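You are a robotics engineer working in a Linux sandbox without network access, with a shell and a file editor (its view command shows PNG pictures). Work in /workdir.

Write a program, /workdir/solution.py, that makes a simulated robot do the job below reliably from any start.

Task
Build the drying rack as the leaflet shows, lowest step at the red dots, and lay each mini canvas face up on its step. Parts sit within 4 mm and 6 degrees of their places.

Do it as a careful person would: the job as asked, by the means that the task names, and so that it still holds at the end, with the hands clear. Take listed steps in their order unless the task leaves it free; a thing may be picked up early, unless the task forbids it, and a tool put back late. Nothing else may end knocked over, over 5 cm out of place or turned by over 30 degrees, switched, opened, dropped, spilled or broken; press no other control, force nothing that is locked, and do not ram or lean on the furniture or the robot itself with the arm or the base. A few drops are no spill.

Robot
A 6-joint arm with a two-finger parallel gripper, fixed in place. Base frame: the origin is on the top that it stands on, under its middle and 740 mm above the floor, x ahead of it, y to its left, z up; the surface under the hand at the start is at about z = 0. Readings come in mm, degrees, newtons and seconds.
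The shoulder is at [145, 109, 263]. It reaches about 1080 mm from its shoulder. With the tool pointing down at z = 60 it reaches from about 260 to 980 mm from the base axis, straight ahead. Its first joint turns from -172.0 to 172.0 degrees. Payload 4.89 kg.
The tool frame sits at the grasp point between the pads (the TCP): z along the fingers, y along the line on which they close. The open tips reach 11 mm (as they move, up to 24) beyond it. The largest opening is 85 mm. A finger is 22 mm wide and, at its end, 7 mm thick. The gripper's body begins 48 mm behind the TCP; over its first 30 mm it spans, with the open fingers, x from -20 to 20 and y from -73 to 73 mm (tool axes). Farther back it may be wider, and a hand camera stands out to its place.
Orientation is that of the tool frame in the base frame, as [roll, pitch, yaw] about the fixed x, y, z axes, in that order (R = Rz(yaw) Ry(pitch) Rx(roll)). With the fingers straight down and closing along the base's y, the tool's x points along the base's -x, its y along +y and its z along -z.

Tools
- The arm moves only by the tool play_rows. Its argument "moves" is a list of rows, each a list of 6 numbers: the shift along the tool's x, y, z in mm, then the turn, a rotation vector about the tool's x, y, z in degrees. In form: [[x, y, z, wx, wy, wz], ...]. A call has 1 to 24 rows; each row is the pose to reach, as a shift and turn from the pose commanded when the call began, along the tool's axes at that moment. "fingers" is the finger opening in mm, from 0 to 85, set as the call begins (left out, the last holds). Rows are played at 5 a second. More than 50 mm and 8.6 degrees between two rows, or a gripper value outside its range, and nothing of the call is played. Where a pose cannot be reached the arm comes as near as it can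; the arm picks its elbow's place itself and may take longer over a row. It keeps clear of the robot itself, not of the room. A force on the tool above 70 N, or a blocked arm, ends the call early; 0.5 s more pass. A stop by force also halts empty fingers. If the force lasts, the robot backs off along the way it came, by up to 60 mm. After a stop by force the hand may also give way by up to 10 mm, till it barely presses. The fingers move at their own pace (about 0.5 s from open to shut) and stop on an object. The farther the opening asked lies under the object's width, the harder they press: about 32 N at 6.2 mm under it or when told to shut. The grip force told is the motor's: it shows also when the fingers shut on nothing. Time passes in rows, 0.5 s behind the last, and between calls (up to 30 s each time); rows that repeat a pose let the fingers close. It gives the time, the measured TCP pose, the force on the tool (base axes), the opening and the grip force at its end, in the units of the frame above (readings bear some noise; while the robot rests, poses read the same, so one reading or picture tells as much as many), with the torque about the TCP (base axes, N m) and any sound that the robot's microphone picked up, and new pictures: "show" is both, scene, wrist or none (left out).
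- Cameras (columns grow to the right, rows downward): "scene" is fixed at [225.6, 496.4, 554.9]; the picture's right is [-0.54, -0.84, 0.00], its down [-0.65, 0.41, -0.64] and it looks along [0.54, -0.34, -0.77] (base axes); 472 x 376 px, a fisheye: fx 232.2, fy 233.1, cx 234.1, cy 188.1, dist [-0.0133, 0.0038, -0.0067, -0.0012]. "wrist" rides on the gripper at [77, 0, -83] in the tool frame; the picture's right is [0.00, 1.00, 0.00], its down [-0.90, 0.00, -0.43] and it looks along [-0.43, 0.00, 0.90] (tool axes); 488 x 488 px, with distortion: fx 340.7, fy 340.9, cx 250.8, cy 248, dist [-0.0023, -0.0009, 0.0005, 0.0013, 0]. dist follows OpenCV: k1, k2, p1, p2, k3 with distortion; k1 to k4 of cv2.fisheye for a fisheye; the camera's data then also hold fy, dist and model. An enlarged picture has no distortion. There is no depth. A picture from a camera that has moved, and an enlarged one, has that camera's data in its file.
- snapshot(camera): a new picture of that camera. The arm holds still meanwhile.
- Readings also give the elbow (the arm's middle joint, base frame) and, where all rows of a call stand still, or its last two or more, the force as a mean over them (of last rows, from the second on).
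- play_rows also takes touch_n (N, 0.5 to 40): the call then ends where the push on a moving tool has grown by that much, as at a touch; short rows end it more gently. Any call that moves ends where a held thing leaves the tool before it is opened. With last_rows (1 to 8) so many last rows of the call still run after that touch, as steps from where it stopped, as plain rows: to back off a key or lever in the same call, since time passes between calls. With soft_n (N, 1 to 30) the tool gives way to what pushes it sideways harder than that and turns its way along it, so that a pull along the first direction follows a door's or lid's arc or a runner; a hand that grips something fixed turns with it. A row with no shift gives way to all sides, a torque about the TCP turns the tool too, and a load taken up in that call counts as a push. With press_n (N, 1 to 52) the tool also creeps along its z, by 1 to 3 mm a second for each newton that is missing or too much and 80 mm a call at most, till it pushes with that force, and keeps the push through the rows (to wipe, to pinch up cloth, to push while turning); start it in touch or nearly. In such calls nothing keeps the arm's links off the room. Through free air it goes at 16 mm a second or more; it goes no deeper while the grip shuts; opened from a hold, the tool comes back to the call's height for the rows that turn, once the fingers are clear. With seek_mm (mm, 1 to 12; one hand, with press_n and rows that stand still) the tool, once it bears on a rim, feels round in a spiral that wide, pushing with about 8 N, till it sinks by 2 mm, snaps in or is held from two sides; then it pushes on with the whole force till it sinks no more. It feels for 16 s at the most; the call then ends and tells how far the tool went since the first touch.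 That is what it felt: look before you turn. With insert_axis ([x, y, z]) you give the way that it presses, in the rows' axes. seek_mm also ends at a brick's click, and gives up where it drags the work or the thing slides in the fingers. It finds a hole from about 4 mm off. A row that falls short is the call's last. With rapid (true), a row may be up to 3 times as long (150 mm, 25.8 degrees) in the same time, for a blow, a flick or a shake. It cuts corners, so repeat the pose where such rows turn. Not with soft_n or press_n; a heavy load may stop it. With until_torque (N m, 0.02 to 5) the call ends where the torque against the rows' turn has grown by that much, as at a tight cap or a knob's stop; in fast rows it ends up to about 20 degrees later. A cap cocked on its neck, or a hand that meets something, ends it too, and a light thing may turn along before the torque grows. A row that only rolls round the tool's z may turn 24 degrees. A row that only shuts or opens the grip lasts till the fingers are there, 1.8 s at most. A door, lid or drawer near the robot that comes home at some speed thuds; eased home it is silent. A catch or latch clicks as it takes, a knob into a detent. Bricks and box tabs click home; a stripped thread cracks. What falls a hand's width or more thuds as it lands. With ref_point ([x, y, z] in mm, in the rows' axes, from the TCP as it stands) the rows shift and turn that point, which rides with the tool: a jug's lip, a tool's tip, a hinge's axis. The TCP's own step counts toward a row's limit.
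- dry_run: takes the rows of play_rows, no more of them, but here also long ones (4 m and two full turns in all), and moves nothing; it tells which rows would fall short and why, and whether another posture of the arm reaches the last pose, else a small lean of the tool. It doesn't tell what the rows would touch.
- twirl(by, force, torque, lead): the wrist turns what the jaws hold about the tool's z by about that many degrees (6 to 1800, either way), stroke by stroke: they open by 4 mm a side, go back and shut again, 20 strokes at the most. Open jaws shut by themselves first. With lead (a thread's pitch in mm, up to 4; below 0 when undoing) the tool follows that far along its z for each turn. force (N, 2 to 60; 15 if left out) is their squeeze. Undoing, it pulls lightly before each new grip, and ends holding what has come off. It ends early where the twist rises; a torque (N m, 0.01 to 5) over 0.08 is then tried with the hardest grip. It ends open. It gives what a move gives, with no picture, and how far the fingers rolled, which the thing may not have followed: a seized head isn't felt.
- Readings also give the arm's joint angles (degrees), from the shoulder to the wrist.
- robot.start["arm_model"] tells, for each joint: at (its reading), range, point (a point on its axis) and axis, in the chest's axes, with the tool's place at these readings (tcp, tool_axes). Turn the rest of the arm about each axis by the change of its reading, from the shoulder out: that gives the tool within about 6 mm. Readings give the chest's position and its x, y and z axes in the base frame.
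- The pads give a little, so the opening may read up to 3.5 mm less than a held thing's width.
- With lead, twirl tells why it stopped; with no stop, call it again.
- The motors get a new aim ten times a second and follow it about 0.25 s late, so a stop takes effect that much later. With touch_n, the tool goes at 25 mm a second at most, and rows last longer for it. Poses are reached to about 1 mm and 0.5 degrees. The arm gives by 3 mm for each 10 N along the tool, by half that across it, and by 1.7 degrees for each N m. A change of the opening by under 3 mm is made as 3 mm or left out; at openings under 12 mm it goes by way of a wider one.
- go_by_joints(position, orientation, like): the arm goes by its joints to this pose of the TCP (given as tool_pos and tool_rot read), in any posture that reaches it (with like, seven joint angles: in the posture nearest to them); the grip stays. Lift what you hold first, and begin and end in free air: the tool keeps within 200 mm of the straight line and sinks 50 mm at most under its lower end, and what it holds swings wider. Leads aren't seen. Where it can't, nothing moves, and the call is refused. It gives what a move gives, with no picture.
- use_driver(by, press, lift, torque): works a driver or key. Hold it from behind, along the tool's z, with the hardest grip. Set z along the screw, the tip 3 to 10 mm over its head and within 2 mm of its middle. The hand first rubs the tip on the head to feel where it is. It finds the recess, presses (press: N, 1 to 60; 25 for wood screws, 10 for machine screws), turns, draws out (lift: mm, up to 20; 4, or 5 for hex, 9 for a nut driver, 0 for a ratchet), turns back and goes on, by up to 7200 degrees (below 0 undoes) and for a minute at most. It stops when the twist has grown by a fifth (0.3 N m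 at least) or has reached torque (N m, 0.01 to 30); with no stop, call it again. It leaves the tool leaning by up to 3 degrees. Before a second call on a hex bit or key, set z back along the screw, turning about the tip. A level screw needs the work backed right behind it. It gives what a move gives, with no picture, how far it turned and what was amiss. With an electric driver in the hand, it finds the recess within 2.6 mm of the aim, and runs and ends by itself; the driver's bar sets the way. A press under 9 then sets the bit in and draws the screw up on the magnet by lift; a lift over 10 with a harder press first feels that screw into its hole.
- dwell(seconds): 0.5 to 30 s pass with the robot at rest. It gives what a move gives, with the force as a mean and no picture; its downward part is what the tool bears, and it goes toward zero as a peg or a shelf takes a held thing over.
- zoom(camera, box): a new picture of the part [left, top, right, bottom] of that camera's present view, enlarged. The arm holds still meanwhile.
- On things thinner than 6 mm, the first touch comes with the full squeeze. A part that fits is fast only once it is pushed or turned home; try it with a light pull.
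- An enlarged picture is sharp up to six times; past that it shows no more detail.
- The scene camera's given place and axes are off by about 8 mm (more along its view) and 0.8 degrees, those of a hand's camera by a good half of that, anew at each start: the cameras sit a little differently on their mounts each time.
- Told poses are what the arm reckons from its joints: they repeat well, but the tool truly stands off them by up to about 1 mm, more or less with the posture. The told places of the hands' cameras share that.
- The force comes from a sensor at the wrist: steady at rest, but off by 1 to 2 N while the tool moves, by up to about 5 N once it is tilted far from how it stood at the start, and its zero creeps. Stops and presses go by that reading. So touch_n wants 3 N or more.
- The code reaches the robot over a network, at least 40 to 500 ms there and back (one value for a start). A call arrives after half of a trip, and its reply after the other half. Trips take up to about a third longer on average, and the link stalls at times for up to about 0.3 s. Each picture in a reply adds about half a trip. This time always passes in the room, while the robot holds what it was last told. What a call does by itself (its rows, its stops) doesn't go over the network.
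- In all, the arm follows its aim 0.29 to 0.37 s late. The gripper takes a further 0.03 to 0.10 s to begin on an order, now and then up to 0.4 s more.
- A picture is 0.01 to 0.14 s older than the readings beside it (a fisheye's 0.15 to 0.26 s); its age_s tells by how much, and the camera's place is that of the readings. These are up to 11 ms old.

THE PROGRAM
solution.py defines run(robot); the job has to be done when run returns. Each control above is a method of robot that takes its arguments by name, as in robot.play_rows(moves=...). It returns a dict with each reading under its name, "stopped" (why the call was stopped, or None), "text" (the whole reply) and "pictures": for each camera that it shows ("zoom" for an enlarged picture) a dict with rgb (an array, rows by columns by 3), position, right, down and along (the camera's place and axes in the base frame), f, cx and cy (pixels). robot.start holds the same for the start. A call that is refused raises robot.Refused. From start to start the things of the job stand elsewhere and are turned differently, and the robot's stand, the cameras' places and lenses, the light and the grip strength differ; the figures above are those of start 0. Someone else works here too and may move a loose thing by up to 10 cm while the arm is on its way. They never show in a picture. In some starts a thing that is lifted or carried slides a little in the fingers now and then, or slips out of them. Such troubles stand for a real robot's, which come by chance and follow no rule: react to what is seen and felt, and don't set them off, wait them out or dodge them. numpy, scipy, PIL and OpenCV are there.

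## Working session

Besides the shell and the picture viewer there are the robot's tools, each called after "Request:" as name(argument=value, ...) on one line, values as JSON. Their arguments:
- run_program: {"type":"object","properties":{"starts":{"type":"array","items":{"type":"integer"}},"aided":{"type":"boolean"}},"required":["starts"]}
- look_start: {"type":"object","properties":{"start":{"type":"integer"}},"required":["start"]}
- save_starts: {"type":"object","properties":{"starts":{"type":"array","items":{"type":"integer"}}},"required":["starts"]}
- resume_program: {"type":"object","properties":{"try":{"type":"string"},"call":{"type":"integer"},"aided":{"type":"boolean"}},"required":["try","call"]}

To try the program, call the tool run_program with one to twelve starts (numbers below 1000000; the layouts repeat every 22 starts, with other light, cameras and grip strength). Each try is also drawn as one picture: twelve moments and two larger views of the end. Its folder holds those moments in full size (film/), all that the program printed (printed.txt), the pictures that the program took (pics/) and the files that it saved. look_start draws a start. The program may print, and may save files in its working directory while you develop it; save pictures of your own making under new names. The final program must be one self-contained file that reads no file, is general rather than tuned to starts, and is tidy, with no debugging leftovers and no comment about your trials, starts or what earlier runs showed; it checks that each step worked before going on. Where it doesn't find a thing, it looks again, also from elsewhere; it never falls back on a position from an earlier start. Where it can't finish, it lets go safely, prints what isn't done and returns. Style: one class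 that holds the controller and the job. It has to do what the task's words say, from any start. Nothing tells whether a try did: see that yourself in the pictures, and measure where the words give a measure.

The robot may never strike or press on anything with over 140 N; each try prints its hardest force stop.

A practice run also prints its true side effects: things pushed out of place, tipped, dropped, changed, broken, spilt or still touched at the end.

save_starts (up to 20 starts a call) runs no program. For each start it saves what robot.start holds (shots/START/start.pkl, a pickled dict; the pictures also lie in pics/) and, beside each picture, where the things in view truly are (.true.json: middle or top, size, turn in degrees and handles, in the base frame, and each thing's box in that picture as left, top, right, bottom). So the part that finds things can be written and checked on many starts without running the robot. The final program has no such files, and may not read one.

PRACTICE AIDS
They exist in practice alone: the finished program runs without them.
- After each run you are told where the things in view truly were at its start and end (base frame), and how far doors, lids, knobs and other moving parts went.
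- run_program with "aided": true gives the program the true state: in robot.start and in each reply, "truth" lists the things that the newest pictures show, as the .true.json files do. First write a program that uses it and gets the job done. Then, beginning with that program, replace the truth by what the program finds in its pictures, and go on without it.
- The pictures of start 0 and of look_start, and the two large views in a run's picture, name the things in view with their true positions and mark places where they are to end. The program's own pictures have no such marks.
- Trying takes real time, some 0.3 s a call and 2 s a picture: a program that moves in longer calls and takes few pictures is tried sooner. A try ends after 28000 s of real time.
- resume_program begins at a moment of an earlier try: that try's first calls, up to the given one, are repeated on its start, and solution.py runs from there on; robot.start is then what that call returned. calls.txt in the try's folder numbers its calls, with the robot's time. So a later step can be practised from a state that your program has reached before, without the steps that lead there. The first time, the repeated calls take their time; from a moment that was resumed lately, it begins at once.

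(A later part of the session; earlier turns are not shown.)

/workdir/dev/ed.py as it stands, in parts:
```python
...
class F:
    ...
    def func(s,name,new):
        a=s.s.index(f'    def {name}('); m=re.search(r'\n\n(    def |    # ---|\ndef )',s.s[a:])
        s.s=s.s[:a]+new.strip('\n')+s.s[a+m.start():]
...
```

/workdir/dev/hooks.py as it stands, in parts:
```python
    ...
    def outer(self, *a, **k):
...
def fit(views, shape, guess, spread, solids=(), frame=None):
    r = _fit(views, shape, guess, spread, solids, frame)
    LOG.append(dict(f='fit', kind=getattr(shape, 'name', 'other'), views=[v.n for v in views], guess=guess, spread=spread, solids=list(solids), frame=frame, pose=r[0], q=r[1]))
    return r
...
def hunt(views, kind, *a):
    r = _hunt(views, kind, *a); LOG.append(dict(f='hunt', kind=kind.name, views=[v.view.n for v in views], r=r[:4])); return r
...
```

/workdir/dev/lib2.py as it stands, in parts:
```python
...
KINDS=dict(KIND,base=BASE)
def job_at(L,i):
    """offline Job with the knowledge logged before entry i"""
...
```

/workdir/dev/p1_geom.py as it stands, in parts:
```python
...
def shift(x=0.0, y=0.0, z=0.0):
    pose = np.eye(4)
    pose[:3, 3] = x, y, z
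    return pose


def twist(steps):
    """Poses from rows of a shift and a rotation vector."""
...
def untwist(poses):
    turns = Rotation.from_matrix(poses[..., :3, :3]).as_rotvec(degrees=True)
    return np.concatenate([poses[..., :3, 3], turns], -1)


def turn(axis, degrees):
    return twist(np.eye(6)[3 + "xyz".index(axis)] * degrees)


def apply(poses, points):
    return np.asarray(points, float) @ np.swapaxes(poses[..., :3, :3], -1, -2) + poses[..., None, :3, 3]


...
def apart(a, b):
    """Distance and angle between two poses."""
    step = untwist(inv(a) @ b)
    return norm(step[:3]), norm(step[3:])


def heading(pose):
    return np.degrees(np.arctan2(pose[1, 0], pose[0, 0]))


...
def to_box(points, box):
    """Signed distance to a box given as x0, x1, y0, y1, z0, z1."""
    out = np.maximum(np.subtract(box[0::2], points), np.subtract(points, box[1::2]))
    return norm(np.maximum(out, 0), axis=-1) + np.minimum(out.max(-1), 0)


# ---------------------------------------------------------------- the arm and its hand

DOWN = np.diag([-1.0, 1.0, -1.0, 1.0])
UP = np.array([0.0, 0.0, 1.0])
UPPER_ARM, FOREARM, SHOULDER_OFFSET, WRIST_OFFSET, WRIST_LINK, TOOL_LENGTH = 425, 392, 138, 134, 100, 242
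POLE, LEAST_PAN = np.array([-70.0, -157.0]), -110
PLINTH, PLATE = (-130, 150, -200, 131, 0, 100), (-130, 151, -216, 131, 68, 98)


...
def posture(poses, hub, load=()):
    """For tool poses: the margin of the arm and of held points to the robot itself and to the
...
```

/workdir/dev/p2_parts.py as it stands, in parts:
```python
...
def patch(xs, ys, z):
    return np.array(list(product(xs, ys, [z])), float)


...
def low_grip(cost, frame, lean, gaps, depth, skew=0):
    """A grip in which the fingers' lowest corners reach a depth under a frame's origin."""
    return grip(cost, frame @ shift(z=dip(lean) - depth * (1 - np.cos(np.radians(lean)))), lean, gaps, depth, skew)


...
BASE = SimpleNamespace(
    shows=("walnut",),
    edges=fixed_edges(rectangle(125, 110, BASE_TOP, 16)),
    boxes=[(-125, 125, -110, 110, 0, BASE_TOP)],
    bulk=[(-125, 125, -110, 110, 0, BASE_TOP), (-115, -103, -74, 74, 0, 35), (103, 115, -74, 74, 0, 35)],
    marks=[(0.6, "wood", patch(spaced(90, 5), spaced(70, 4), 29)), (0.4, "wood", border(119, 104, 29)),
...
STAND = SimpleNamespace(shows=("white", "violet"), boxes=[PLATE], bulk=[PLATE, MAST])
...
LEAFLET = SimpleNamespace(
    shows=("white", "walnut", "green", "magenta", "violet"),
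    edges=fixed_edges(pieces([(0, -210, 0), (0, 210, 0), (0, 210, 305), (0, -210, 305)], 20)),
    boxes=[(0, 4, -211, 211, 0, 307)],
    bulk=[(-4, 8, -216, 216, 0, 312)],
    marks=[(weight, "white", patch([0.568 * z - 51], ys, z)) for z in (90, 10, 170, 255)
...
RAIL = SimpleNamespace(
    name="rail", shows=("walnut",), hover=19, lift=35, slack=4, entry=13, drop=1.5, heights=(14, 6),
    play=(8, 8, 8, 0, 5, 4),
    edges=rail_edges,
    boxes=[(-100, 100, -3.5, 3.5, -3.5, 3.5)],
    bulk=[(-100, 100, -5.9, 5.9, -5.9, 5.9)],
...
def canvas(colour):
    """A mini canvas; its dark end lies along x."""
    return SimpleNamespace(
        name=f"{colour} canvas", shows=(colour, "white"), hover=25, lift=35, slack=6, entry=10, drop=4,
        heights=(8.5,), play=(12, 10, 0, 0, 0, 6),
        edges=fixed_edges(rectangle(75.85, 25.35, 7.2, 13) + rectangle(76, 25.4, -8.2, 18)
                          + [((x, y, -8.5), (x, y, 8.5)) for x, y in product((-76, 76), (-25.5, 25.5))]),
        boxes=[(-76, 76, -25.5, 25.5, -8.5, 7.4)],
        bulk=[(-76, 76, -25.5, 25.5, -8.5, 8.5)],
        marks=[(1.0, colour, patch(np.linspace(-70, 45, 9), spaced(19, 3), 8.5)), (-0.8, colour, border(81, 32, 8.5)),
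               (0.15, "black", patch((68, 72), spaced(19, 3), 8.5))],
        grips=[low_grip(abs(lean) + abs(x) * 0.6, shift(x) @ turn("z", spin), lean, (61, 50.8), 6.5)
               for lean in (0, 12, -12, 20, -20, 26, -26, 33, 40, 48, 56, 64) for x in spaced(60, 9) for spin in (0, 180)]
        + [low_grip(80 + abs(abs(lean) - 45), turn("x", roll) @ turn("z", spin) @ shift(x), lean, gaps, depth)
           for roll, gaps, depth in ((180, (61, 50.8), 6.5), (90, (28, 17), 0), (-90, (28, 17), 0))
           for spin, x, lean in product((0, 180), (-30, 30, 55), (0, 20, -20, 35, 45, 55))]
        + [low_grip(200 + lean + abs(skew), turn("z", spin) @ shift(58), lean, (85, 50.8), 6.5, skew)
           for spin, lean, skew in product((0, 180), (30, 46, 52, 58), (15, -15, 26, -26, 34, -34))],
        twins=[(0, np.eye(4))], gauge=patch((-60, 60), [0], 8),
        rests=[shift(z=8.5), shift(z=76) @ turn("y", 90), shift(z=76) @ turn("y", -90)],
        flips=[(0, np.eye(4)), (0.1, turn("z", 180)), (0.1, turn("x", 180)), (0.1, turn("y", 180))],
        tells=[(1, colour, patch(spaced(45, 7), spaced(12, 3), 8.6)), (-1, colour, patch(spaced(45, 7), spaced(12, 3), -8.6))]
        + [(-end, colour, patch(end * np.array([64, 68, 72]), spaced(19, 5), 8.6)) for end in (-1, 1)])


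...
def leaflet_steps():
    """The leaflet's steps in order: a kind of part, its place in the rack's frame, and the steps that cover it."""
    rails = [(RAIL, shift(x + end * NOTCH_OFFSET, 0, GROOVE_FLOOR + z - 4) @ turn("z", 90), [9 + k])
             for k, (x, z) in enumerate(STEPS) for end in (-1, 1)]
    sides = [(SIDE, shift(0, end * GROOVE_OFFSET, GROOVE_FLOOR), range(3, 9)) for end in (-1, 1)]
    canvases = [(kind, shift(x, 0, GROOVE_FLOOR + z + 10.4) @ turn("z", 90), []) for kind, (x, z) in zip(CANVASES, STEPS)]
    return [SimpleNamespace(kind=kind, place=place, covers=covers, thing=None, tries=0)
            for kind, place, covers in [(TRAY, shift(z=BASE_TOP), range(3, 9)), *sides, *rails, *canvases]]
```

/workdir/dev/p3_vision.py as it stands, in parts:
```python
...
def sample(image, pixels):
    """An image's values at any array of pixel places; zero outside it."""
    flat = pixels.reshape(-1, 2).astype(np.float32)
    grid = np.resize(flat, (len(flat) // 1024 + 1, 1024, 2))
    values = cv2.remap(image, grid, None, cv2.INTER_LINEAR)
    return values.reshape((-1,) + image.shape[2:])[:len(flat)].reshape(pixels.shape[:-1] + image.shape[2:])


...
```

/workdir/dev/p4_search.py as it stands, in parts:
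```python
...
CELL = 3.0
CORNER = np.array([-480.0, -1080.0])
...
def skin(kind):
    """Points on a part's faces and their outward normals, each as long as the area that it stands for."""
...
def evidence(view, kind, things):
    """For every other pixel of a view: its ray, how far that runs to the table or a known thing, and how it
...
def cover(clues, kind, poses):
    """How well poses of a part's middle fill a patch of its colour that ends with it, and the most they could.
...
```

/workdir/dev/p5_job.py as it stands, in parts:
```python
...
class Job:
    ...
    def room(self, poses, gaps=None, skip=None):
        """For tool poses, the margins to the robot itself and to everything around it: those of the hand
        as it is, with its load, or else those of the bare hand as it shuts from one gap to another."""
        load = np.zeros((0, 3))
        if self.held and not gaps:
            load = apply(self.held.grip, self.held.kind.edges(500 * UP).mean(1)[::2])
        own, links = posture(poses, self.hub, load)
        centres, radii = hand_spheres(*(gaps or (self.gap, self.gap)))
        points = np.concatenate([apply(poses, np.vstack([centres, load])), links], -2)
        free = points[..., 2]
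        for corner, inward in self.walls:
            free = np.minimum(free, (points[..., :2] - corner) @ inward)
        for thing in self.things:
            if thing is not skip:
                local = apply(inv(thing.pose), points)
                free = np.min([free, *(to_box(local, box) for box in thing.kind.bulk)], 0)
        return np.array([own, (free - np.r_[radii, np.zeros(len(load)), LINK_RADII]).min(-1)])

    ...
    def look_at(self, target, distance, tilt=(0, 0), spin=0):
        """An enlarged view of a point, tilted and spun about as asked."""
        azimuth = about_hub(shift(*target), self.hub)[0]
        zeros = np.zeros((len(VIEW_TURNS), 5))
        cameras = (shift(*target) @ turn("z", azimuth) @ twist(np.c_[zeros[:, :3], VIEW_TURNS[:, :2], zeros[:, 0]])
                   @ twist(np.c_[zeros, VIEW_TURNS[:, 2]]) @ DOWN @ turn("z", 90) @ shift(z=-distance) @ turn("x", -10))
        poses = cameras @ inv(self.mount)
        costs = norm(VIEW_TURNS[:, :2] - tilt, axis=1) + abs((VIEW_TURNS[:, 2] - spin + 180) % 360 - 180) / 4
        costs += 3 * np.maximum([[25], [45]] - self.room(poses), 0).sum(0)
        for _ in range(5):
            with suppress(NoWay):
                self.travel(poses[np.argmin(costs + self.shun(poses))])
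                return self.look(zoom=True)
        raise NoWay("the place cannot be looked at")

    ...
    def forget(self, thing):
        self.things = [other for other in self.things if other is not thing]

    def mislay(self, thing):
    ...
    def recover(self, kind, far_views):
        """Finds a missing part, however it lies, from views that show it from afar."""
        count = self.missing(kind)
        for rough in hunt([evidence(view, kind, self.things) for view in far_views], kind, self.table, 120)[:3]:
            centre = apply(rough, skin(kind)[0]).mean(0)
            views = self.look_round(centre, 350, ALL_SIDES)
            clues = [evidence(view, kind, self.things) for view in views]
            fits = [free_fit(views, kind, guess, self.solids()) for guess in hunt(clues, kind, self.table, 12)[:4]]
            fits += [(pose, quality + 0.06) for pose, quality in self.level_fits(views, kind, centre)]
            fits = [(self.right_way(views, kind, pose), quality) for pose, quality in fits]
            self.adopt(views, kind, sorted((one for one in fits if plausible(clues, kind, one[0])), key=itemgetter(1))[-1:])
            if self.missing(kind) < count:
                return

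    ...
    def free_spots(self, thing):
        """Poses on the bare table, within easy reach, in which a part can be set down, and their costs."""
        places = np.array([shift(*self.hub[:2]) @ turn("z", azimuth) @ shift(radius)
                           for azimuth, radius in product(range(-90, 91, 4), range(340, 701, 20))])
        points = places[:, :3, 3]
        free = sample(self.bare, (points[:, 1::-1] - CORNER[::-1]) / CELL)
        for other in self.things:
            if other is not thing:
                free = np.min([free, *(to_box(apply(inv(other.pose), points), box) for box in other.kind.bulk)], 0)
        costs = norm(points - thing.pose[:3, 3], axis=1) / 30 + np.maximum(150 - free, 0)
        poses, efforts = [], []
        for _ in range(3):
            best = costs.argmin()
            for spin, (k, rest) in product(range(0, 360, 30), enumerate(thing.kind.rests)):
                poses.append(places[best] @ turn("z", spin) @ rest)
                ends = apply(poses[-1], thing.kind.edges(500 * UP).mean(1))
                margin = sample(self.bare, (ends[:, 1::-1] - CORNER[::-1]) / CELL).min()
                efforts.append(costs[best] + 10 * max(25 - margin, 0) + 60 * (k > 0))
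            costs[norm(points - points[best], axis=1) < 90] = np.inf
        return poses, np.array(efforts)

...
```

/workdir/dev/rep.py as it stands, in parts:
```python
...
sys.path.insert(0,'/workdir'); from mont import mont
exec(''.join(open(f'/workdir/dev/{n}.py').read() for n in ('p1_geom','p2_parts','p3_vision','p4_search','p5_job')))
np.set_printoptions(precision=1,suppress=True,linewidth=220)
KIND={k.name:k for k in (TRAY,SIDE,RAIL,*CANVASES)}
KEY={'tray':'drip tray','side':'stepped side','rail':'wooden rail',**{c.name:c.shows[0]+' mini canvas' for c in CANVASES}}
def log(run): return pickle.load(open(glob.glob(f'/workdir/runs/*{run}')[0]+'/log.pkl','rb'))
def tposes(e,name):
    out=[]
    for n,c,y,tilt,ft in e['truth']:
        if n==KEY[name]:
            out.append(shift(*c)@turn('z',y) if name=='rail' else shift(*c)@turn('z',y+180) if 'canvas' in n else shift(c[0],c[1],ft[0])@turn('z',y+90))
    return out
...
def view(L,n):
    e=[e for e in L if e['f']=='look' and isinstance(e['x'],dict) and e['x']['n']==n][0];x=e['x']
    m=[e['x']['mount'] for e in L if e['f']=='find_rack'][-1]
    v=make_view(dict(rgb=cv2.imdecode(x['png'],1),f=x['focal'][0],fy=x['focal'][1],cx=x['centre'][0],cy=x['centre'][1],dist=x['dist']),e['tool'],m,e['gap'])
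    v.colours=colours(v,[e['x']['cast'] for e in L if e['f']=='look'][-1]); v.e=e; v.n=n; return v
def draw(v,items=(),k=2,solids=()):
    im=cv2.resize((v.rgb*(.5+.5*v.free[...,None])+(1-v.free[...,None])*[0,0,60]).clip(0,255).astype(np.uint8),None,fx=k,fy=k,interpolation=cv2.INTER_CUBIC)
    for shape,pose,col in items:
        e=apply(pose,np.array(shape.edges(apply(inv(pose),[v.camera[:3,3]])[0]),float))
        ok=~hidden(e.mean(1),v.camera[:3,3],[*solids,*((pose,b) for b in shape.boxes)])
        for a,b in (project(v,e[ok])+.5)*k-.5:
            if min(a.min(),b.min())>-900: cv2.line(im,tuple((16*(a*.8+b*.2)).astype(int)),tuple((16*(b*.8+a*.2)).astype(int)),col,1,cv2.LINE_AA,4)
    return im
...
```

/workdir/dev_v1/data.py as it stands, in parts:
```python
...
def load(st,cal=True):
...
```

Request:
run_program(starts=[1,2,4,5], aided=true)

```text
start 1: the program ran to its end; ended at 6005 s after 3455 calls; force stops 0; side effects: none; picture: runs/028_start1/film.png
truly, at the start (base frame, mm): drip tray middle [284.0, -355.0, 15.0], turned -101.0 degrees; stepped side middle [352.0, 75.0, 72.0], turned -97.0 degrees; stepped side middle [347.0, 30.0, 72.0], turned -97.0 degrees; wooden rail middle [254.0, 231.0, 14.0], turned -69.0 degrees; wooden rail middle [288.0, 244.0, 14.0], turned -69.0 degrees; wooden rail middle [321.0, 257.0, 14.0], turned -69.0 degrees; wooden rail middle [355.0, 270.0, 14.0], turned -69.0 degrees; wooden rail middle [388.0, 283.0, 14.0], turned -69.0 degrees; wooden rail middle [422.0, 296.0, 14.0], turned -69.0 degrees; green mini canvas middle [382.0, -583.0, 9.0], turned -75.0 degrees; magenta mini canvas middle [531.0, -543.0, 9.0], turned -53.0 degrees; violet mini canvas middle [209.0, -552.0, 9.0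], turned -127.0 degrees; leaflet middle [579.0, -214.0, 133.0], turned -90.0 degrees; oak base middle [310.0, -133.0, 18.0], turned -90.0 degrees
truly, at the end (base frame, mm): drip tray middle [309.0, -133.0, 44.0], turned -90.0 degrees; stepped side middle [310.0, -45.0, 77.0], turned -90.0 degrees; stepped side middle [310.0, -221.0, 77.0], turned -90.0 degrees; wooden rail middle [222.0, -132.0, 77.0], turned 90.0 degrees; wooden rail middle [254.0, -133.0, 77.0], turned 90.0 degrees; wooden rail middle [294.0, -134.0, 107.0], turned -90.0 degrees; wooden rail middle [326.0, -134.0, 107.0], turned 90.0 degrees; wooden rail middle [366.0, -134.0, 137.0], turned 90.0 degrees; wooden rail middle [398.0, -134.0, 137.0], turned 90.0 degrees; green mini canvas middle [233.0, -161.0, 86.0], turned -103.0 degrees; magenta mini canvas middle [309.0, -132.0, 121.0], turned -90.0 degrees; violet mini canvas middle [384.0, -133.0, 151.0], turned -90.0 degrees; rail cradle middle [338.0, 263.0, 7.0], turned 21.0 degrees; side stand middle [349.0, 52.0, 13.0], turned -97.0 degrees
green canvas cannot be gripped
Taking up the green canvas again: the green canvas cannot be gripped
Taking up the magenta canvas again: the magenta canvas slipped out
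Taking up the rail again: no rail is to be seen
Taking up the rail again: no rail is to be seen
Taking up the rail again: no rail is to be seen
Taking up the rail again: no rail is to be seen
Taking up the rail again: no rail is to be seen
Taking up the rail again: no rail is to be seen
Taking up the rail again: no rail is to be seen
Taking up the rail again: no rail is to be seen
Taking up the rail again: no rail is to be seen
Taking up the rail again: no rail is to be seen
Taking up the rail again: the rail cannot be gripped
Taking up the rail again: no rail is to be seen
Taking up the rail again: no rail is to be seen
Taking up the rail again: no rail is to be seen
Taking up the rail again: no rail is to be seen
Taking up the rail again: no rail is to be seen
Taking up the rail again: no rail is to be seen
Taking up the rail again: no rail is to be seen
Taking up the rail again: no rail is to be seen
Taking up the rail again: no rail is to be seen
Taking up the rail again: no rail is to be seen
Taking up the rail again: no rail is to be seen
Taking up the rail again: no rail is to be seen
Taking up the rail again: no rail is to be seen
Taking up the rail again: no rail is to be seen
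Taking up the rail again: no rail is to be seen
Taking up the rail again: no rail is to be seen
Taking up the violet canvas again: the violet canvas slipped out
Taking up the rail again: the rail cannot be gripped
Taking up the rail again: the rail cannot be gripped
Taking up the rail again: the rail cannot be gripped
Taking up the rail again: no rail is to be seen
Taking up the rail again: no rail is to be seen
Taking up the rail again: no rail is to be seen
Taking up the rail again: no rail is to be seen
Taking up the rail again: no rail is to be seen
Taking up the rail again: no rail is to be seen
Taking up the rail again: no rail is to be seen
Taking up the rail again: no rail is to be seen
Taking up the rail again: no rail is to be seen
Taking up the rail again: no rail is to be seen
Taking up the rail again: no rail is to be seen
Taking up the rail again: no rail is to be seen
Taking up the rail again: no rail is to be seen
Taking up the rail again: no rail is to be seen
Taking up the rail again: no rail is to be seen
Not in place: rail, rail, rail, rail, rail, green canvas, magenta canvas, violet canvas

start 2: the program ran to its end; ended at 2565 s after 1333 calls; force stops 0; side effects: none; picture: runs/028_start2/film.png
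truly, at the start (base frame, mm): drip tray middle [490.0, 1.0, 15.0], turned -42.0 degrees; stepped side middle [209.0, 300.0, 72.0], turned -51.0 degrees; stepped side middle [237.0, 265.0, 72.0], turned -51.0 degrees; wooden rail middle [8.0, 410.0, 14.0], turned -61.0 degrees; wooden rail middle [39.0, 427.0, 14.0], turned -61.0 degrees; wooden rail middle [71.0, 444.0, 14.0], turned -61.0 degrees; wooden rail middle [103.0, 462.0, 14.0], turned -61.0 degrees; wooden rail middle [134.0, 479.0, 14.0], turned -61.0 degrees; wooden rail middle [166.0, 496.0, 14.0], turned -61.0 degrees; green mini canvas middle [696.0, -157.0, 9.0], turned 162.0 degrees; magenta mini canvas middle [767.0, 45.0, 9.0], turned -12.0 degrees; violet mini canvas middle [406.0, -219.0, 9.0], turned -161.0 degrees; rail cradle middle [87.0, 453.0, 7.0], turned 29.0 degrees; side stand middle [223.0, 283.0, 13.0], turned -51.0 degrees; leaflet middle [549.0, 276.0, 133.0], turned -45.0 degrees
truly, at the end (base frame, mm): drip tray middle [316.0, 128.0, 44.0], turned 136.0 degrees; stepped side middle [253.0, 188.0, 77.0], turned -44.0 degrees; stepped side middle [379.0, 66.0, 77.0], turned -44.0 degrees; wooden rail middle [377.0, 190.0, 137.0], turned 136.0 degrees; wooden rail middle [355.0, 167.0, 137.0], turned 136.0 degrees; wooden rail middle [327.0, 139.0, 107.0], turned 136.0 degrees; wooden rail middle [277.0, 88.0, 77.0], turned 136.0 degrees; wooden rail middle [255.0, 65.0, 77.0], turned 136.0 degrees; wooden rail middle [305.0, 116.0, 107.0], turned 136.0 degrees; green mini canvas middle [345.0, 131.0, 66.0], turned -101.0 degrees; magenta mini canvas middle [767.0, 45.0, 9.0], turned -12.0 degrees; violet mini canvas middle [363.0, 175.0, 151.0], turned -46.0 degrees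; leaflet middle [549.0, 276.0, 133.0], turned -45.0 degrees; oak base middle [315.0, 127.0, 18.0], turned -44.0 degrees; side stand middle [223.0, 283.0, 13.0], turned -51.0 degrees
drops [('green', 0.85), ('magenta', 0.63), ('violet', 0.88)]
Taking up the green canvas again: the green canvas slipped out
Taking up the rail again: the rail cannot be gripped
Taking up the rail again: the rail cannot be gripped
Taking up the rail again: the rail cannot be gripped
Taking up the rail again: the rail cannot be gripped
Taking up the rail again: no rail is to be seen
Taking up the rail again: no rail is to be seen
Taking up the rail again: no rail is to be seen
Taking up the rail again: no rail is to be seen
Taking up the rail again: no rail is to be seen
Taking up the green canvas again: the green canvas slipped out
Taking up the green canvas again: the green canvas is not where it was
Taking up the green canvas again: the green canvas is not where it was
Taking up the green canvas again: the green canvas is not where it was
Taking up the green canvas again: the green canvas is not where it was
Taking up the green canvas again: the green canvas is not where it was
Taking up the green canvas again: the green canvas is not where it was
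Taking up the green canvas again: the green canvas cannot be gripped
Taking up the violet canvas again: the violet canvas slipped out
Taking up the rail again: the rail cannot be gripped
Taking up the rail again: the rail cannot be gripped
Taking up the rail again: the rail cannot be gripped
Taking up the rail again: the rail cannot be gripped
Taking up the rail again: the rail cannot be gripped
Taking up the rail again: the rail cannot be gripped
Taking up the rail again: the rail cannot be gripped
Taking up the rail again: the rail cannot be gripped
Taking up the rail again: the rail cannot be gripped
Taking up the rail again: the rail cannot be gripped
Taking up the rail again: the rail cannot be gripped
Taking up the rail again: the rail cannot be gripped
Taking up the rail again: the rail cannot be gripped
Taking up the rail again: the rail cannot be gripped
Taking up the rail again: the rail cannot be gripped
Taking up the rail again: the rail cannot be gripped
Taking up the rail again: the rail cannot be gripped
Taking up the rail again: the rail cannot be gripped
Not in place: rail, rail, rail, green canvas, magenta canvas, violet canvas

start 4: the program ran to its end; ended at 4246 s after 2215 calls; force stops 0; side effects: none; picture: runs/028_start4/film.png
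truly, at the start (base frame, mm): drip tray middle [339.0, -154.0, 15.0], turned -91.0 degrees; stepped side middle [328.0, 276.0, 72.0], turned -101.0 degrees; stepped side middle [319.0, 232.0, 72.0], turned -101.0 degrees; wooden rail middle [196.0, 490.0, 14.0], turned -111.0 degrees; wooden rail middle [230.0, 477.0, 14.0], turned -111.0 degrees; wooden rail middle [263.0, 464.0, 14.0], turned -111.0 degrees; wooden rail middle [297.0, 452.0, 14.0], turned -111.0 degrees; wooden rail middle [331.0, 439.0, 14.0], turned -111.0 degrees; wooden rail middle [364.0, 426.0, 14.0], turned -111.0 degrees; green mini canvas middle [333.0, -298.0, 9.0], turned -170.0 degrees; magenta mini canvas middle [585.0, -345.0, 9.0], turned -84.0 degrees; violet mini canvas middle [128.0, -355.0, 9.0], turned 160.0 degrees; leaflet middle [574.0, 6.0, 133.0], turned -91.0 degrees; oak base middle [310.0, 67.0, 18.0], turned -90.0 degrees
truly, at the end (base frame, mm): drip tray middle [310.0, 66.0, 44.0], turned -90.0 degrees; stepped side middle [311.0, 155.0, 77.0], turned -90.0 degrees; stepped side middle [311.0, -21.0, 77.0], turned -90.0 degrees; wooden rail middle [399.0, 66.0, 137.0], turned 90.0 degrees; wooden rail middle [367.0, 66.0, 137.0], turned 90.0 degrees; wooden rail middle [326.0, 66.0, 107.0], turned 90.0 degrees; wooden rail middle [294.0, 66.0, 107.0], turned 90.0 degrees; green mini canvas middle [239.0, 69.0, 91.0], turned -89.0 degrees; magenta mini canvas middle [309.0, 66.0, 121.0], turned -89.0 degrees; violet mini canvas middle [461.0, -81.0, 19.0], turned -91.0 degrees; leaflet middle [575.0, 6.0, 133.0], turned -91.0 degrees; oak base middle [310.0, 67.0, 18.0], turned -90.0 degrees
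drops [('green', 0.89), ('magenta', 0.84), ('violet', 0.67)]
Taking up the green canvas again: the green canvas slipped out
Taking up the rail again: the rail cannot be gripped
Taking up the rail again: no rail is to be seen
Taking up the rail again: no rail is to be seen
Taking up the rail again: no rail is to be seen
Taking up the rail again: no rail is to be seen
Taking up the rail again: no rail is to be seen
Taking up the rail again: no rail is to be seen
Taking up the rail again: no rail is to be seen
Taking up the rail again: no rail is to be seen
Taking up the rail again: no rail is to be seen
Taking up the rail again: no rail is to be seen
Taking up the rail again: no rail is to be seen
Taking up the rail again: no rail is to be seen
Taking up the rail again: no rail is to be seen
Taking up the rail again: no rail is to be seen
Taking up the rail again: no rail is to be seen
Taking up the rail again: no rail is to be seen
Taking up the rail again: no rail is to be seen
Taking up the magenta canvas again: the magenta canvas is not where it was
Taking up the magenta canvas again: the magenta canvas slipped out
Taking up the rail again: the rail cannot be gripped
Taking up the rail again: no rail is to be seen
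Taking up the rail again: no rail is to be seen
Taking up the rail again: no rail is to be seen
Taking up the rail again: no rail is to be seen
Taking up the rail again: no rail is to be seen
Taking up the rail again: no rail is to be seen
Taking up the rail again: no rail is to be seen
Taking up the rail again: no rail is to be seen
Taking up the violet canvas again: the violet canvas slipped out
Taking up the violet canvas again: the violet canvas cannot be gripped
Taking up the violet canvas again: the violet canvas cannot be gripped
Taking up the violet canvas again: the violet canvas cannot be gripped
Taking up the violet canvas again: the violet canvas cannot be gripped
Taking up the violet canvas again: the violet canvas cannot be gripped
Taking up the violet canvas again: the violet canvas cannot be gripped
Taking up the violet canvas again: the violet canvas cannot be gripped
Taking up the violet canvas again: the violet canvas cannot be gripped
Taking up the violet canvas again: the violet canvas cannot be gripped
Not in place: rail, rail, rail, green canvas, magenta canvas, violet canvas

start 5: the program ran to its end; ended at 2896 s after 1648 calls; force stops 0; side effects: none; picture: runs/028_start5/film.png
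truly, at the start (base frame, mm): drip tray middle [517.0, -116.0, 15.0], turned -44.0 degrees; stepped side middle [251.0, 235.0, 72.0], turned -44.0 degrees; stepped side middle [284.0, 204.0, 72.0], turned -44.0 degrees; wooden rail middle [106.0, 345.0, 14.0], turned -48.0 degrees; wooden rail middle [133.0, 369.0, 14.0], turned -48.0 degrees; wooden rail middle [160.0, 393.0, 14.0], turned -48.0 degrees; wooden rail middle [186.0, 417.0, 14.0], turned -48.0 degrees; wooden rail middle [213.0, 442.0, 14.0], turned -48.0 degrees; wooden rail middle [240.0, 466.0, 14.0], turned -48.0 degrees; green mini canvas middle [737.0, -237.0, 9.0], turned 127.0 degrees; magenta mini canvas middle [810.0, -135.0, 9.0], turned -45.0 degrees; violet mini canvas middle [583.0, -311.0, 9.0], turned -97.0 degrees; oak base middle [384.0, 55.0, 18.0], turned -45.0 degrees; leaflet middle [621.0, 181.0, 133.0], turned -50.0 degrees
truly, at the end (base frame, mm): drip tray middle [385.0, 56.0, 44.0], turned 135.0 degrees; stepped side middle [322.0, 117.0, 77.0], turned -45.0 degrees; stepped side middle [447.0, -7.0, 77.0], turned -45.0 degrees; wooden rail middle [322.0, -8.0, 77.0], turned 135.0 degrees; wooden rail middle [346.0, 15.0, 77.0], turned 135.0 degrees; wooden rail middle [373.0, 43.0, 107.0], turned 135.0 degrees; wooden rail middle [396.0, 66.0, 107.0], turned 135.0 degrees; wooden rail middle [424.0, 94.0, 137.0], turned 135.0 degrees; wooden rail middle [447.0, 117.0, 137.0], turned 135.0 degrees; green mini canvas middle [334.0, 4.0, 91.0], turned -46.0 degrees; magenta mini canvas middle [395.0, 55.0, 121.0], turned -46.0 degrees; violet mini canvas middle [435.0, 106.0, 151.0], turned -45.0 degrees; leaflet middle [621.0, 181.0, 133.0], turned -50.0 degrees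; oak base middle [384.0, 55.0, 18.0], turned -45.0 degrees; side stand middle [268.0, 219.0, 13.0], turned -44.0 degrees
drops [('green', 0.91), ('magenta', 0.8), ('violet', 0.82)]
Taking up the green canvas again: the green canvas slipped out
Taking up the rail again: no rail is to be seen
Taking up the rail again: no rail is to be seen
Taking up the rail again: no rail is to be seen
Taking up the rail again: no rail is to be seen
Taking up the rail again: no rail is to be seen
Taking up the rail again: no rail is to be seen
Taking up the rail again: no rail is to be seen
Taking up the rail again: no rail is to be seen
Taking up the rail again: no rail is to be seen
Taking up the magenta canvas again: the magenta canvas slipped out
Taking up the rail again: no rail is to be seen
Taking up the rail again: no rail is to be seen
Taking up the rail again: no rail is to be seen
Taking up the rail again: no rail is to be seen
Taking up the rail again: no rail is to be seen
Taking up the rail again: no rail is to be seen
Taking up the rail again: no rail is to be seen
Taking up the rail again: no rail is to be seen
Taking up the rail again: no rail is to be seen
Taking up the violet canvas again: the violet canvas slipped out
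Not in place: rail, rail, green canvas, magenta canvas
```

```bash
cd /workdir && cat > /tmp/b.py <<'E'
exec(open('/workdir/dev/lib2.py').read())
ims=[]
for r in ('028_start1','028_start2','028_start4','028_start5'):
    L=log(r)
    for i,e in enumerate(L):
        if e['f']=='play' and e['err'] and 'slipped' in e['err']:
            k=next(x for x in L[i:] if x['f']=='recover'); ii=next(n for n in range(i,len(L)) if L[n] is k)
            name=k['x']['kind']; P=[p for n,p,pl in k['x']['things'] if n==name]
            print(r,i,'do',next(n for n in range(i,len(L)) if L[n]['f']=='do'),name,'lost at',e['tool'][:3,3],'truth',[t[1:4] for t in k['truth'] if t[0]==KEY[name]],'found',[(p[:3,3],'%.0f %.0f'%(heading(p),np.degrees(np.arccos(p[2,2])))) for p in P])
            n=[x['x']['n'] for x in L[i:ii] if x['f']=='look'][-3]
            ims.append(cv2.resize(draw(view(L,n),[(KIND[name],p,(255,255,0)) for p in P],1),(380,380)))
while len(ims)%4: ims.append(0*ims[0])
cv2.imwrite('/tmp/b.png',np.vstack([np.hstack(ims[k:k+4]) for k in range(0,len(ims),4)])[...,::-1])
E
python3 /tmp/b.py
```

```text
028_start1 575 do 576 green canvas lost at [ 269.2 -180.7  230. ] truth [([233.0, -161.0, 86.0], -103.0, 119)] found [(array([ 232.5, -161.4,   85.6]), '-103 120')]
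028_start1 1098 do 1099 magenta canvas lost at [ 308.7 -133.2  199.4] truth [([309.0, -132.0, 121.0], -90.0, 0)] found [(array([ 306.9, -132. ,  123.8]), '90 28')]
028_start1 5048 do 5049 violet canvas lost at [ 382.  -133.3  207.2] truth [([384.0, -133.0, 151.0], -90.0, 0)] found [(array([ 384.1, -133.6,  151.2]), '90 1')]
028_start2 575 do 576 green canvas lost at [325.   88.5 222.2] truth [([321.0, 93.0, 121.0], -46.0, 1)] found [(array([326.9,  87.7, 125.4]), '-46 4')]
028_start2 1501 do 1503 green canvas lost at [283.7 133.8 165.5] truth [([305.0, 75.0, 105.0], -51.0, 63)] found [(array([306.7,  72.2,  98.6]), '130 62')]
028_start2 1897 do 1898 violet canvas lost at [363.3 174.4 230.7] truth [([363.0, 175.0, 151.0], -46.0, 0)] found [(array([361.4, 173.5, 152.9]), '133 2')]
028_start4 602 do 603 green canvas lost at [238.   91.3 201.2] truth [([239.0, 69.0, 91.0], -89.0, 0)] found [(array([239.5,  68.8,  84.4]), '91 8')]
028_start4 2818 do 2819 magenta canvas lost at [309.8  82.3 264.9] truth [([308.0, 66.0, 121.0], -89.0, 0)] found [(array([309.2,  66.6, 122.1]), '91 2')]
028_start4 4186 do 4187 violet canvas lost at [459.1 -86.7 196.1] truth [([461.0, -81.0, 19.0], -91.0, 26)] found [(array([461. , -80.7,  19.8]), '89 26')]
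028_start5 583 do 584 green canvas lost at [343.8  -6.1 198.8] truth [([334.0, 4.0, 91.0], -46.0, 0)] found [(array([334.1,   3.8,  92.3]), '134 0')]
028_start5 1965 do 1966 magenta canvas lost at [395.5  54.  228.9] truth [([395.0, 55.0, 121.0], -46.0, 0)] found [(array([394.1,  53.4, 125.3]), '134 27')]
028_start5 3288 do 3289 violet canvas lost at [452.2  90.2 229.3] truth [([453.0, 90.0, 151.0], -48.0, 0)] found [(array([452.8,  89.7, 151.6]), '132 0')]
```

View /tmp/b.png

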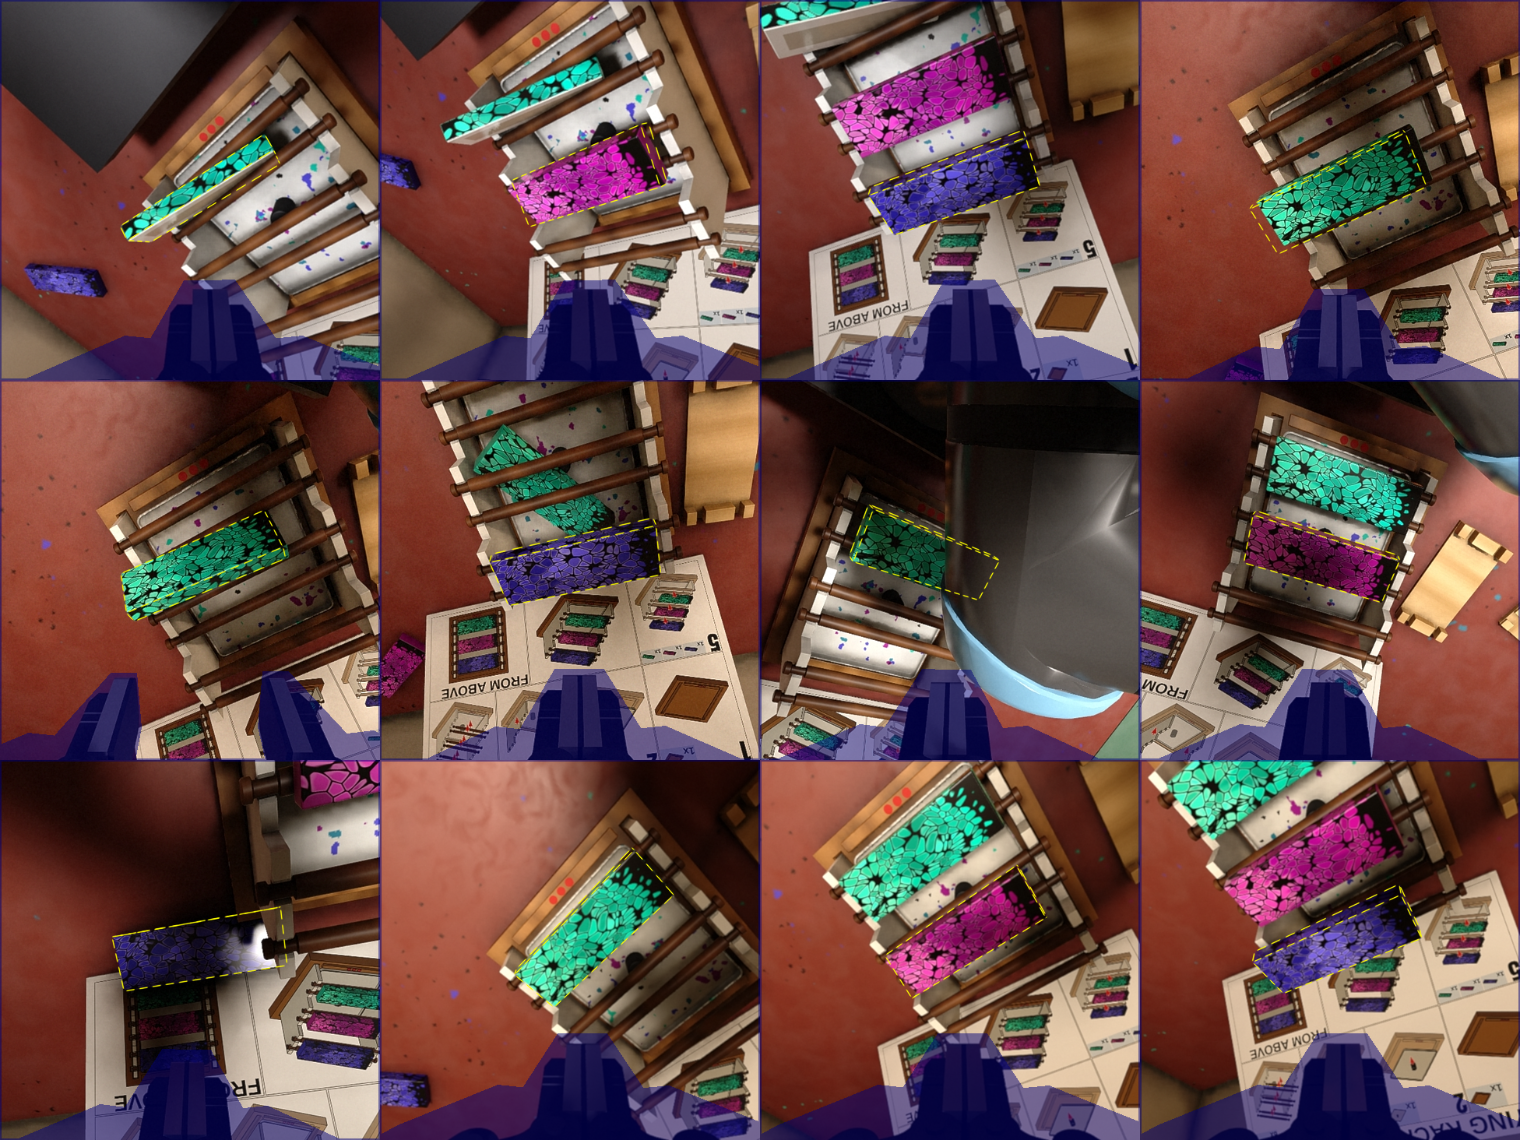

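```bash
cd /workdir && cat > /tmp/mkcases.py <<'E'
exec(open('/workdir/dev/lib2.py').read())
C=[]
for r in ('028_start1','028_start2','028_start4','028_start5'):
    L=log(r)
    for i,e in enumerate(L):
        if e['f']=='play' and e['err'] and 'slipped' in e['err']:
            ii=next(n for n in range(i,len(L)) if L[n]['f']=='recover'); k=L[ii]; name=k['x']['kind']
            P=[p for n,p,pl in k['x']['things'] if n==name][0]
            ns=[x['x']['n'] for x in L[i:ii] if x['f']=='look'][-4:]
            tr=[t for t in k['truth'] if t[0]==KEY[name]][0]
            vs=[view(L,n) for n in ns]
            for v in vs: del v.e
            j=job_at(L,ii+1); J0=job_at(L,[n for n in range(i) if L[n]['f']=='do'][6])
            T=tposes(k,name)[0] if tr[3]<2 else P
            th=[(getattr(t.kind,'name','base' if t.kind is BASE else 'stand' if t.kind is STAND else 'leaflet'),t.pose) for t in j.things if t.kind is not KIND[name] and t.kind is not RAIL]+[('rail',j.base.pose@s.place) for s in j.steps if s.kind is RAIL]
            C.append(dict(run=r,i=i,name=name,views=vs,things=th,truth=T,tr=tr,found=P,table=j.table))
pickle.dump(C,open('/workdir/dev/cases.pkl','wb'))
E
python3 /tmp/mkcases.py; cat > /tmp/c.py <<'E'
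exec(open('/workdir/dev/lib2.py').read())
KINDS.update(stand=STAND,leaflet=LEAFLET)
for c in pickle.load(open('/workdir/dev/cases.pkl','rb')):
    K=KIND[c['name']]; th=[SimpleNamespace(kind=KINDS[n],pose=p) for n,p in c['things']]; so=[(t.pose,b) for t in th for b in t.kind.boxes]; vs=c['views']
    cl=[evidence(v,K,th) for v in vs]; o=[]
    for g in (c['truth'],c['found']):
        p,q=fit(vs,K,g,(1.5,1.5,1.5,1.5,1.5,1.5),so); a,b=cover(cl,K,p[None]); o.append('q%.2f c%.2f d%.1f/%.1f'%(q,a[0]/b[0],*apart(g,p)))
    H=hunt(cl,K,c['table'],12)
    print(c['run'],c['i'],o,len(H),[untwist(inv(c['truth'])@min((h@f for _,f in K.flips),key=lambda x:apart(x,c['truth'])[1])).round() for h in H[:2]])
E
python3 /tmp/c.py
```

```text
028_start1 575 ['q0.71 c0.38 d0.1/0.1', 'q0.71 c0.38 d0.1/0.1'] 8 [array([-0.,  2.,  1., -6.,  0.,  0.]), array([ -1.,  -8.,  10., -11.,   8.,  13.])]
028_start1 1098 ['q0.56 c0.65 d1.9/0.4', 'q0.48 c0.69 d0.1/0.2'] 2 [array([ -5.,   2.,   3., -20.,  -2.,  -0.]), array([  5.,   2.,   4., -16.,   5.,   0.])]
028_start1 5048 ['q0.62 c0.74 d0.6/0.8', 'q0.62 c0.74 d0.0/0.0'] 2 [array([ -4.,   2.,  -1., -23.,  -2.,   1.]), array([-5.,  0., -3., 16., -1., -0.])]
028_start2 575 ['q0.53 c0.68 d1.8/1.0', 'q0.53 c0.63 d0.0/0.1'] 1 [array([ -5.,   2.,  -3., -12.,   0.,   1.])]
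028_start2 1501 ['q0.56 c0.80 d0.1/0.1', 'q0.56 c0.80 d0.1/0.1'] 1 [array([-1., -2.,  2., -3.,  0.,  0.])]
028_start2 1897 ['q0.52 c0.78 d1.0/0.8', 'q0.55 c0.77 d0.1/0.1'] 1 [array([ 1.,  1.,  1.,  5.,  5., -2.])]
028_start4 602 ['q0.51 c0.58 d1.7/0.4', 'q0.43 c0.63 d0.0/0.1'] 1 [array([-1., -0., -5., -9., 13., -0.])]
028_start4 2818 ['q0.61 c0.67 d1.6/0.7', 'q0.63 c0.67 d0.1/0.1'] 1 [array([ -4.,  -0.,  -1., -14.,  -3.,   0.])]
028_start4 4186 ['q0.56 c0.41 d0.0/0.2', 'q0.56 c0.41 d0.0/0.2'] 1 [array([ 3.,  1., -2., 20.,  5.,  0.])]
028_start5 583 ['q0.59 c0.66 d1.2/0.4', 'q0.59 c0.66 d0.0/0.1'] 2 [array([-5., -1.,  2., 12., -3.,  1.]), array([-3.,  0.,  0., -5., -0.,  3.])]
028_start5 1965 ['q0.63 c0.67 d1.4/0.6', 'q0.49 c0.71 d0.1/0.1'] 1 [array([ -5.,   2.,   4., -19.,  -2.,   1.])]
028_start5 3288 ['q0.58 c0.61 d0.7/0.4', 'q0.58 c0.61 d0.0/0.1'] 2 [array([ 3.,  1., -1., 11.,  5., -1.]), array([ -3.,   3.,   0., -28.,  -1.,   1.])]
```

```bash
cd /workdir && cat > /tmp/e.py <<'E'
import sys; sys.path.insert(0,'/workdir/dev'); from ed import F
with F('p1_geom') as f:
    f.rep('''    return norm(np.maximum(out, 0), axis=-1) + np.minimum(out.max(-1), 0)
''','''    return norm(np.maximum(out, 0), axis=-1) + np.minimum(out.max(-1), 0)


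def to_things(points, things):
    """Signed distance to the nearest of some things."""
    distance = np.full(points.shape[:-1], np.inf)
    for thing in things:
        local = apply(inv(thing.pose), points)
        distance = np.min([distance, *(to_box(local, box) for box in thing.kind.bulk)], 0)
    return distance
''')
with F('p2_parts') as f:
    f.rep('''        + [low_grip(80 + abs(abs(lean) - 45), turn("x", roll) @ turn("z", spin) @ shift(x), lean, gaps, depth)
           for roll, gaps, depth in ((180, (61, 50.8), 6.5), (90, (28, 17), 0), (-90, (28, 17), 0))
           for spin, x, lean in product((0, 180), (-30, 30, 55), (0, 20, -20, 35, 45, 55))]
''','''        + [low_grip(cost + abs(x) / 3, turn("x", roll) @ turn("z", spin) @ shift(x), lean, gaps, depth)
           for cost, rolls, gaps, depth in ((80, [180], (61, 50.8), 6.5), (160, (0, 180), (61, 50.8), 0),
                                            (80, (90, -90), (28, 17), 0), (120, (90, -90), (28, 17), -12))
           for roll, spin, x, lean in product(rolls, (0, 180), (-55, -30, 0, 30, 55), (0, 20, -20, 35, 48))]
''')
    f.rep("thing=None, tries=0)","thing=None, home=None, tries=0)")
with F('p4_search') as f:
    f.top('free_fit','''
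def free_fit(views, kind, guess, things):
    """Like fit, for a part that may lie at any slant. It is begun afresh several times; level poses
    count a little more, and poses that cut into other things less."""
    points, random = skin(kind)[0], np.random.default_rng(0)
    middle, solids = shift(*points.mean(0)), [(thing.pose, box) for thing in things for box in thing.kind.boxes]

    def settle(frame, spread):
        pose, quality = fit(views, kind, frame @ inv(middle), spread, solids, shift(*frame[:3, 3]))
        depth = -to_things(apply(pose, points), things).min()
        return pose, quality + 0.04 * (abs(pose[2, :3]).max() > 0.9995) - 0.02 * max(depth - 2.5, 0)

    frame = guess @ middle
    steepest = frame[:3, abs(frame[2, :3]).argmax()]
    level = frame.copy()
    level[:3, :3] = Rotation.align_vectors([UP * np.sign(steepest[2])], [steepest])[0].as_matrix() @ frame[:3, :3]
    tried = [settle(level @ shift(x), (6, 6, 8, 0, 0, 4)) for x in (-4, 4)]
    tried += [settle(frame @ turn("x", roll), (6, 6, 6, 5, 5, 5)) for roll in (0, 14, -14)]
    for size in (4, 4, 3, 2):
        frame = max(tried, key=itemgetter(1))[0] @ middle
        tried.append(settle(frame @ twist(random.normal(0, size, 6)), (6, 6, 6, 5, 5, 5)))
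    return max(tried, key=itemgetter(1))
''')
with F('p5_job') as f:
    f.rep('''        for thing in self.things:
            if thing is not skip:
                local = apply(inv(thing.pose), points)
                free = np.min([free, *(to_box(local, box) for box in thing.kind.bulk)], 0)
''','''        free = np.minimum(free, to_things(points, self.others(skip)))
''')
    f.func('solids','''
    def others(self, skip):
        return [thing for thing in self.things if thing is not skip]

    def solids(self, skip=None):
        return [(thing.pose, box) for thing in self.others(skip) for box in thing.kind.boxes]
''')
    f.rep("        self.things = [other for other in self.things if other is not thing]\n","        self.things = self.others(thing)\n")
    f.rep('''        free = sample(self.bare, (points[:, 1::-1] - CORNER[::-1]) / CELL)
        for other in self.things:
            if other is not thing:
                free = np.min([free, *(to_box(apply(inv(other.pose), points), box) for box in other.kind.bulk)], 0)
''','''        free = np.minimum(sample(self.bare, (points[:, 1::-1] - CORNER[::-1]) / CELL), to_things(points, self.others(thing)))
''')
    f.rep("free_fit(views, kind, guess, self.solids())","free_fit(views, kind, guess, self.things)")
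    f.rep("hunt(clues, kind, self.table, 12)[:4]]","hunt(clues, kind, self.table, 12)[:3]]")
    f.rep('''        costs += 3 * np.maximum([[25], [45]] - self.room(poses), 0).sum(0)
''','''        costs += 3 * np.maximum([[25], [45]] - self.room(poses), 0).sum(0)
        sight = apply(self.mount, patch([0], [0], 0) + np.outer((0.35, 0.55, 0.75), distance * UP))
        costs += np.maximum(10 - posture(poses, self.hub, sight)[0], 0)
'''.replace("patch([0], [0], 0) + ",""))
E
python3 /tmp/e.py; cat > /tmp/c.py <<'E'
exec(open('/workdir/dev/lib2.py').read())
from multiprocessing import Pool
import time
KINDS.update(stand=STAND,leaflet=LEAFLET)
def one(c):
    K=KIND[c['name']]; th=[SimpleNamespace(kind=KINDS[n],pose=p) for n,p in c['things']]; vs=c['views']; t=time.time()
    cl=[evidence(v,K,th) for v in vs]
    H=hunt(cl,K,c['table'],12)[:3]; p,q=max((free_fit(vs,K,h,th) for h in H),key=itemgetter(1))
    return c['run'],c['i'],'q%.2f'%q,untwist(inv(c['truth'])@min((p@f for _,f in K.flips),key=lambda x:apart(x,c['truth'])[1])).round(1),p[:3,3]-c['tr'][1],round(time.time()-t)
for r in Pool(2).map(one,pickle.load(open('/workdir/dev/cases.pkl','rb'))): print(*r)
E
python3 /tmp/c.py
```

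```text
028_start1 575 q0.71 [-0.  -0.   0.   0.1 -0.  -0. ] [-0.5 -0.4 -0.5] 19
028_start1 1098 q0.60 [-1.8  0.6  1.2 -0.2  0.6 -0.3] [-0.6 -1.8  1.2] 15
028_start1 5048 q0.66 [-0.7 -0.1  0.2  1.  -0.  -0.3] [ 0.1 -0.7  0.2] 15
028_start2 575 q0.57 [-0.9  1.8  0.6 -1.1 -0.9 -0.2] [-0.7 -1.9  0.6] 11
028_start2 1501 q0.55 [ 2.7 -3.4  4.1 -3.   0.7  0.7] [-1.6 -1.9 -1.5] 11
028_start2 1897 q0.56 [-0.8  1.9  1.6  0.  -0.  -0.3] [-0.8 -1.9  1.6] 10
028_start4 602 q0.56 [ 1.3 -0.8  3.3 -0.5 -0.1 -0. ] [0.7 1.3 3.3] 11
028_start4 2818 q0.67 [ 0.6 -1.3  1.2  1.2  1.   0.1] [1.3 0.6 1.2] 10
028_start4 4186 q0.56 [ 0.   0.  -0.1 -0.3 -0.  -0.1] [0.  0.3 0.7] 13
028_start5 583 q0.63 [-0.2  0.   1.4 -0.5  0.3  0.3] [ 0.1 -0.2  1.4] 15
028_start5 1965 q0.67 [-0.5  0.1  1.5 -0.8 -0.1  0.5] [ 0.3 -0.4  1.5] 11
028_start5 3288 q0.62 [-0.2  0.3  0.6  0.4 -0.   0.2] [-0.1 -0.3  0.6] 13
```

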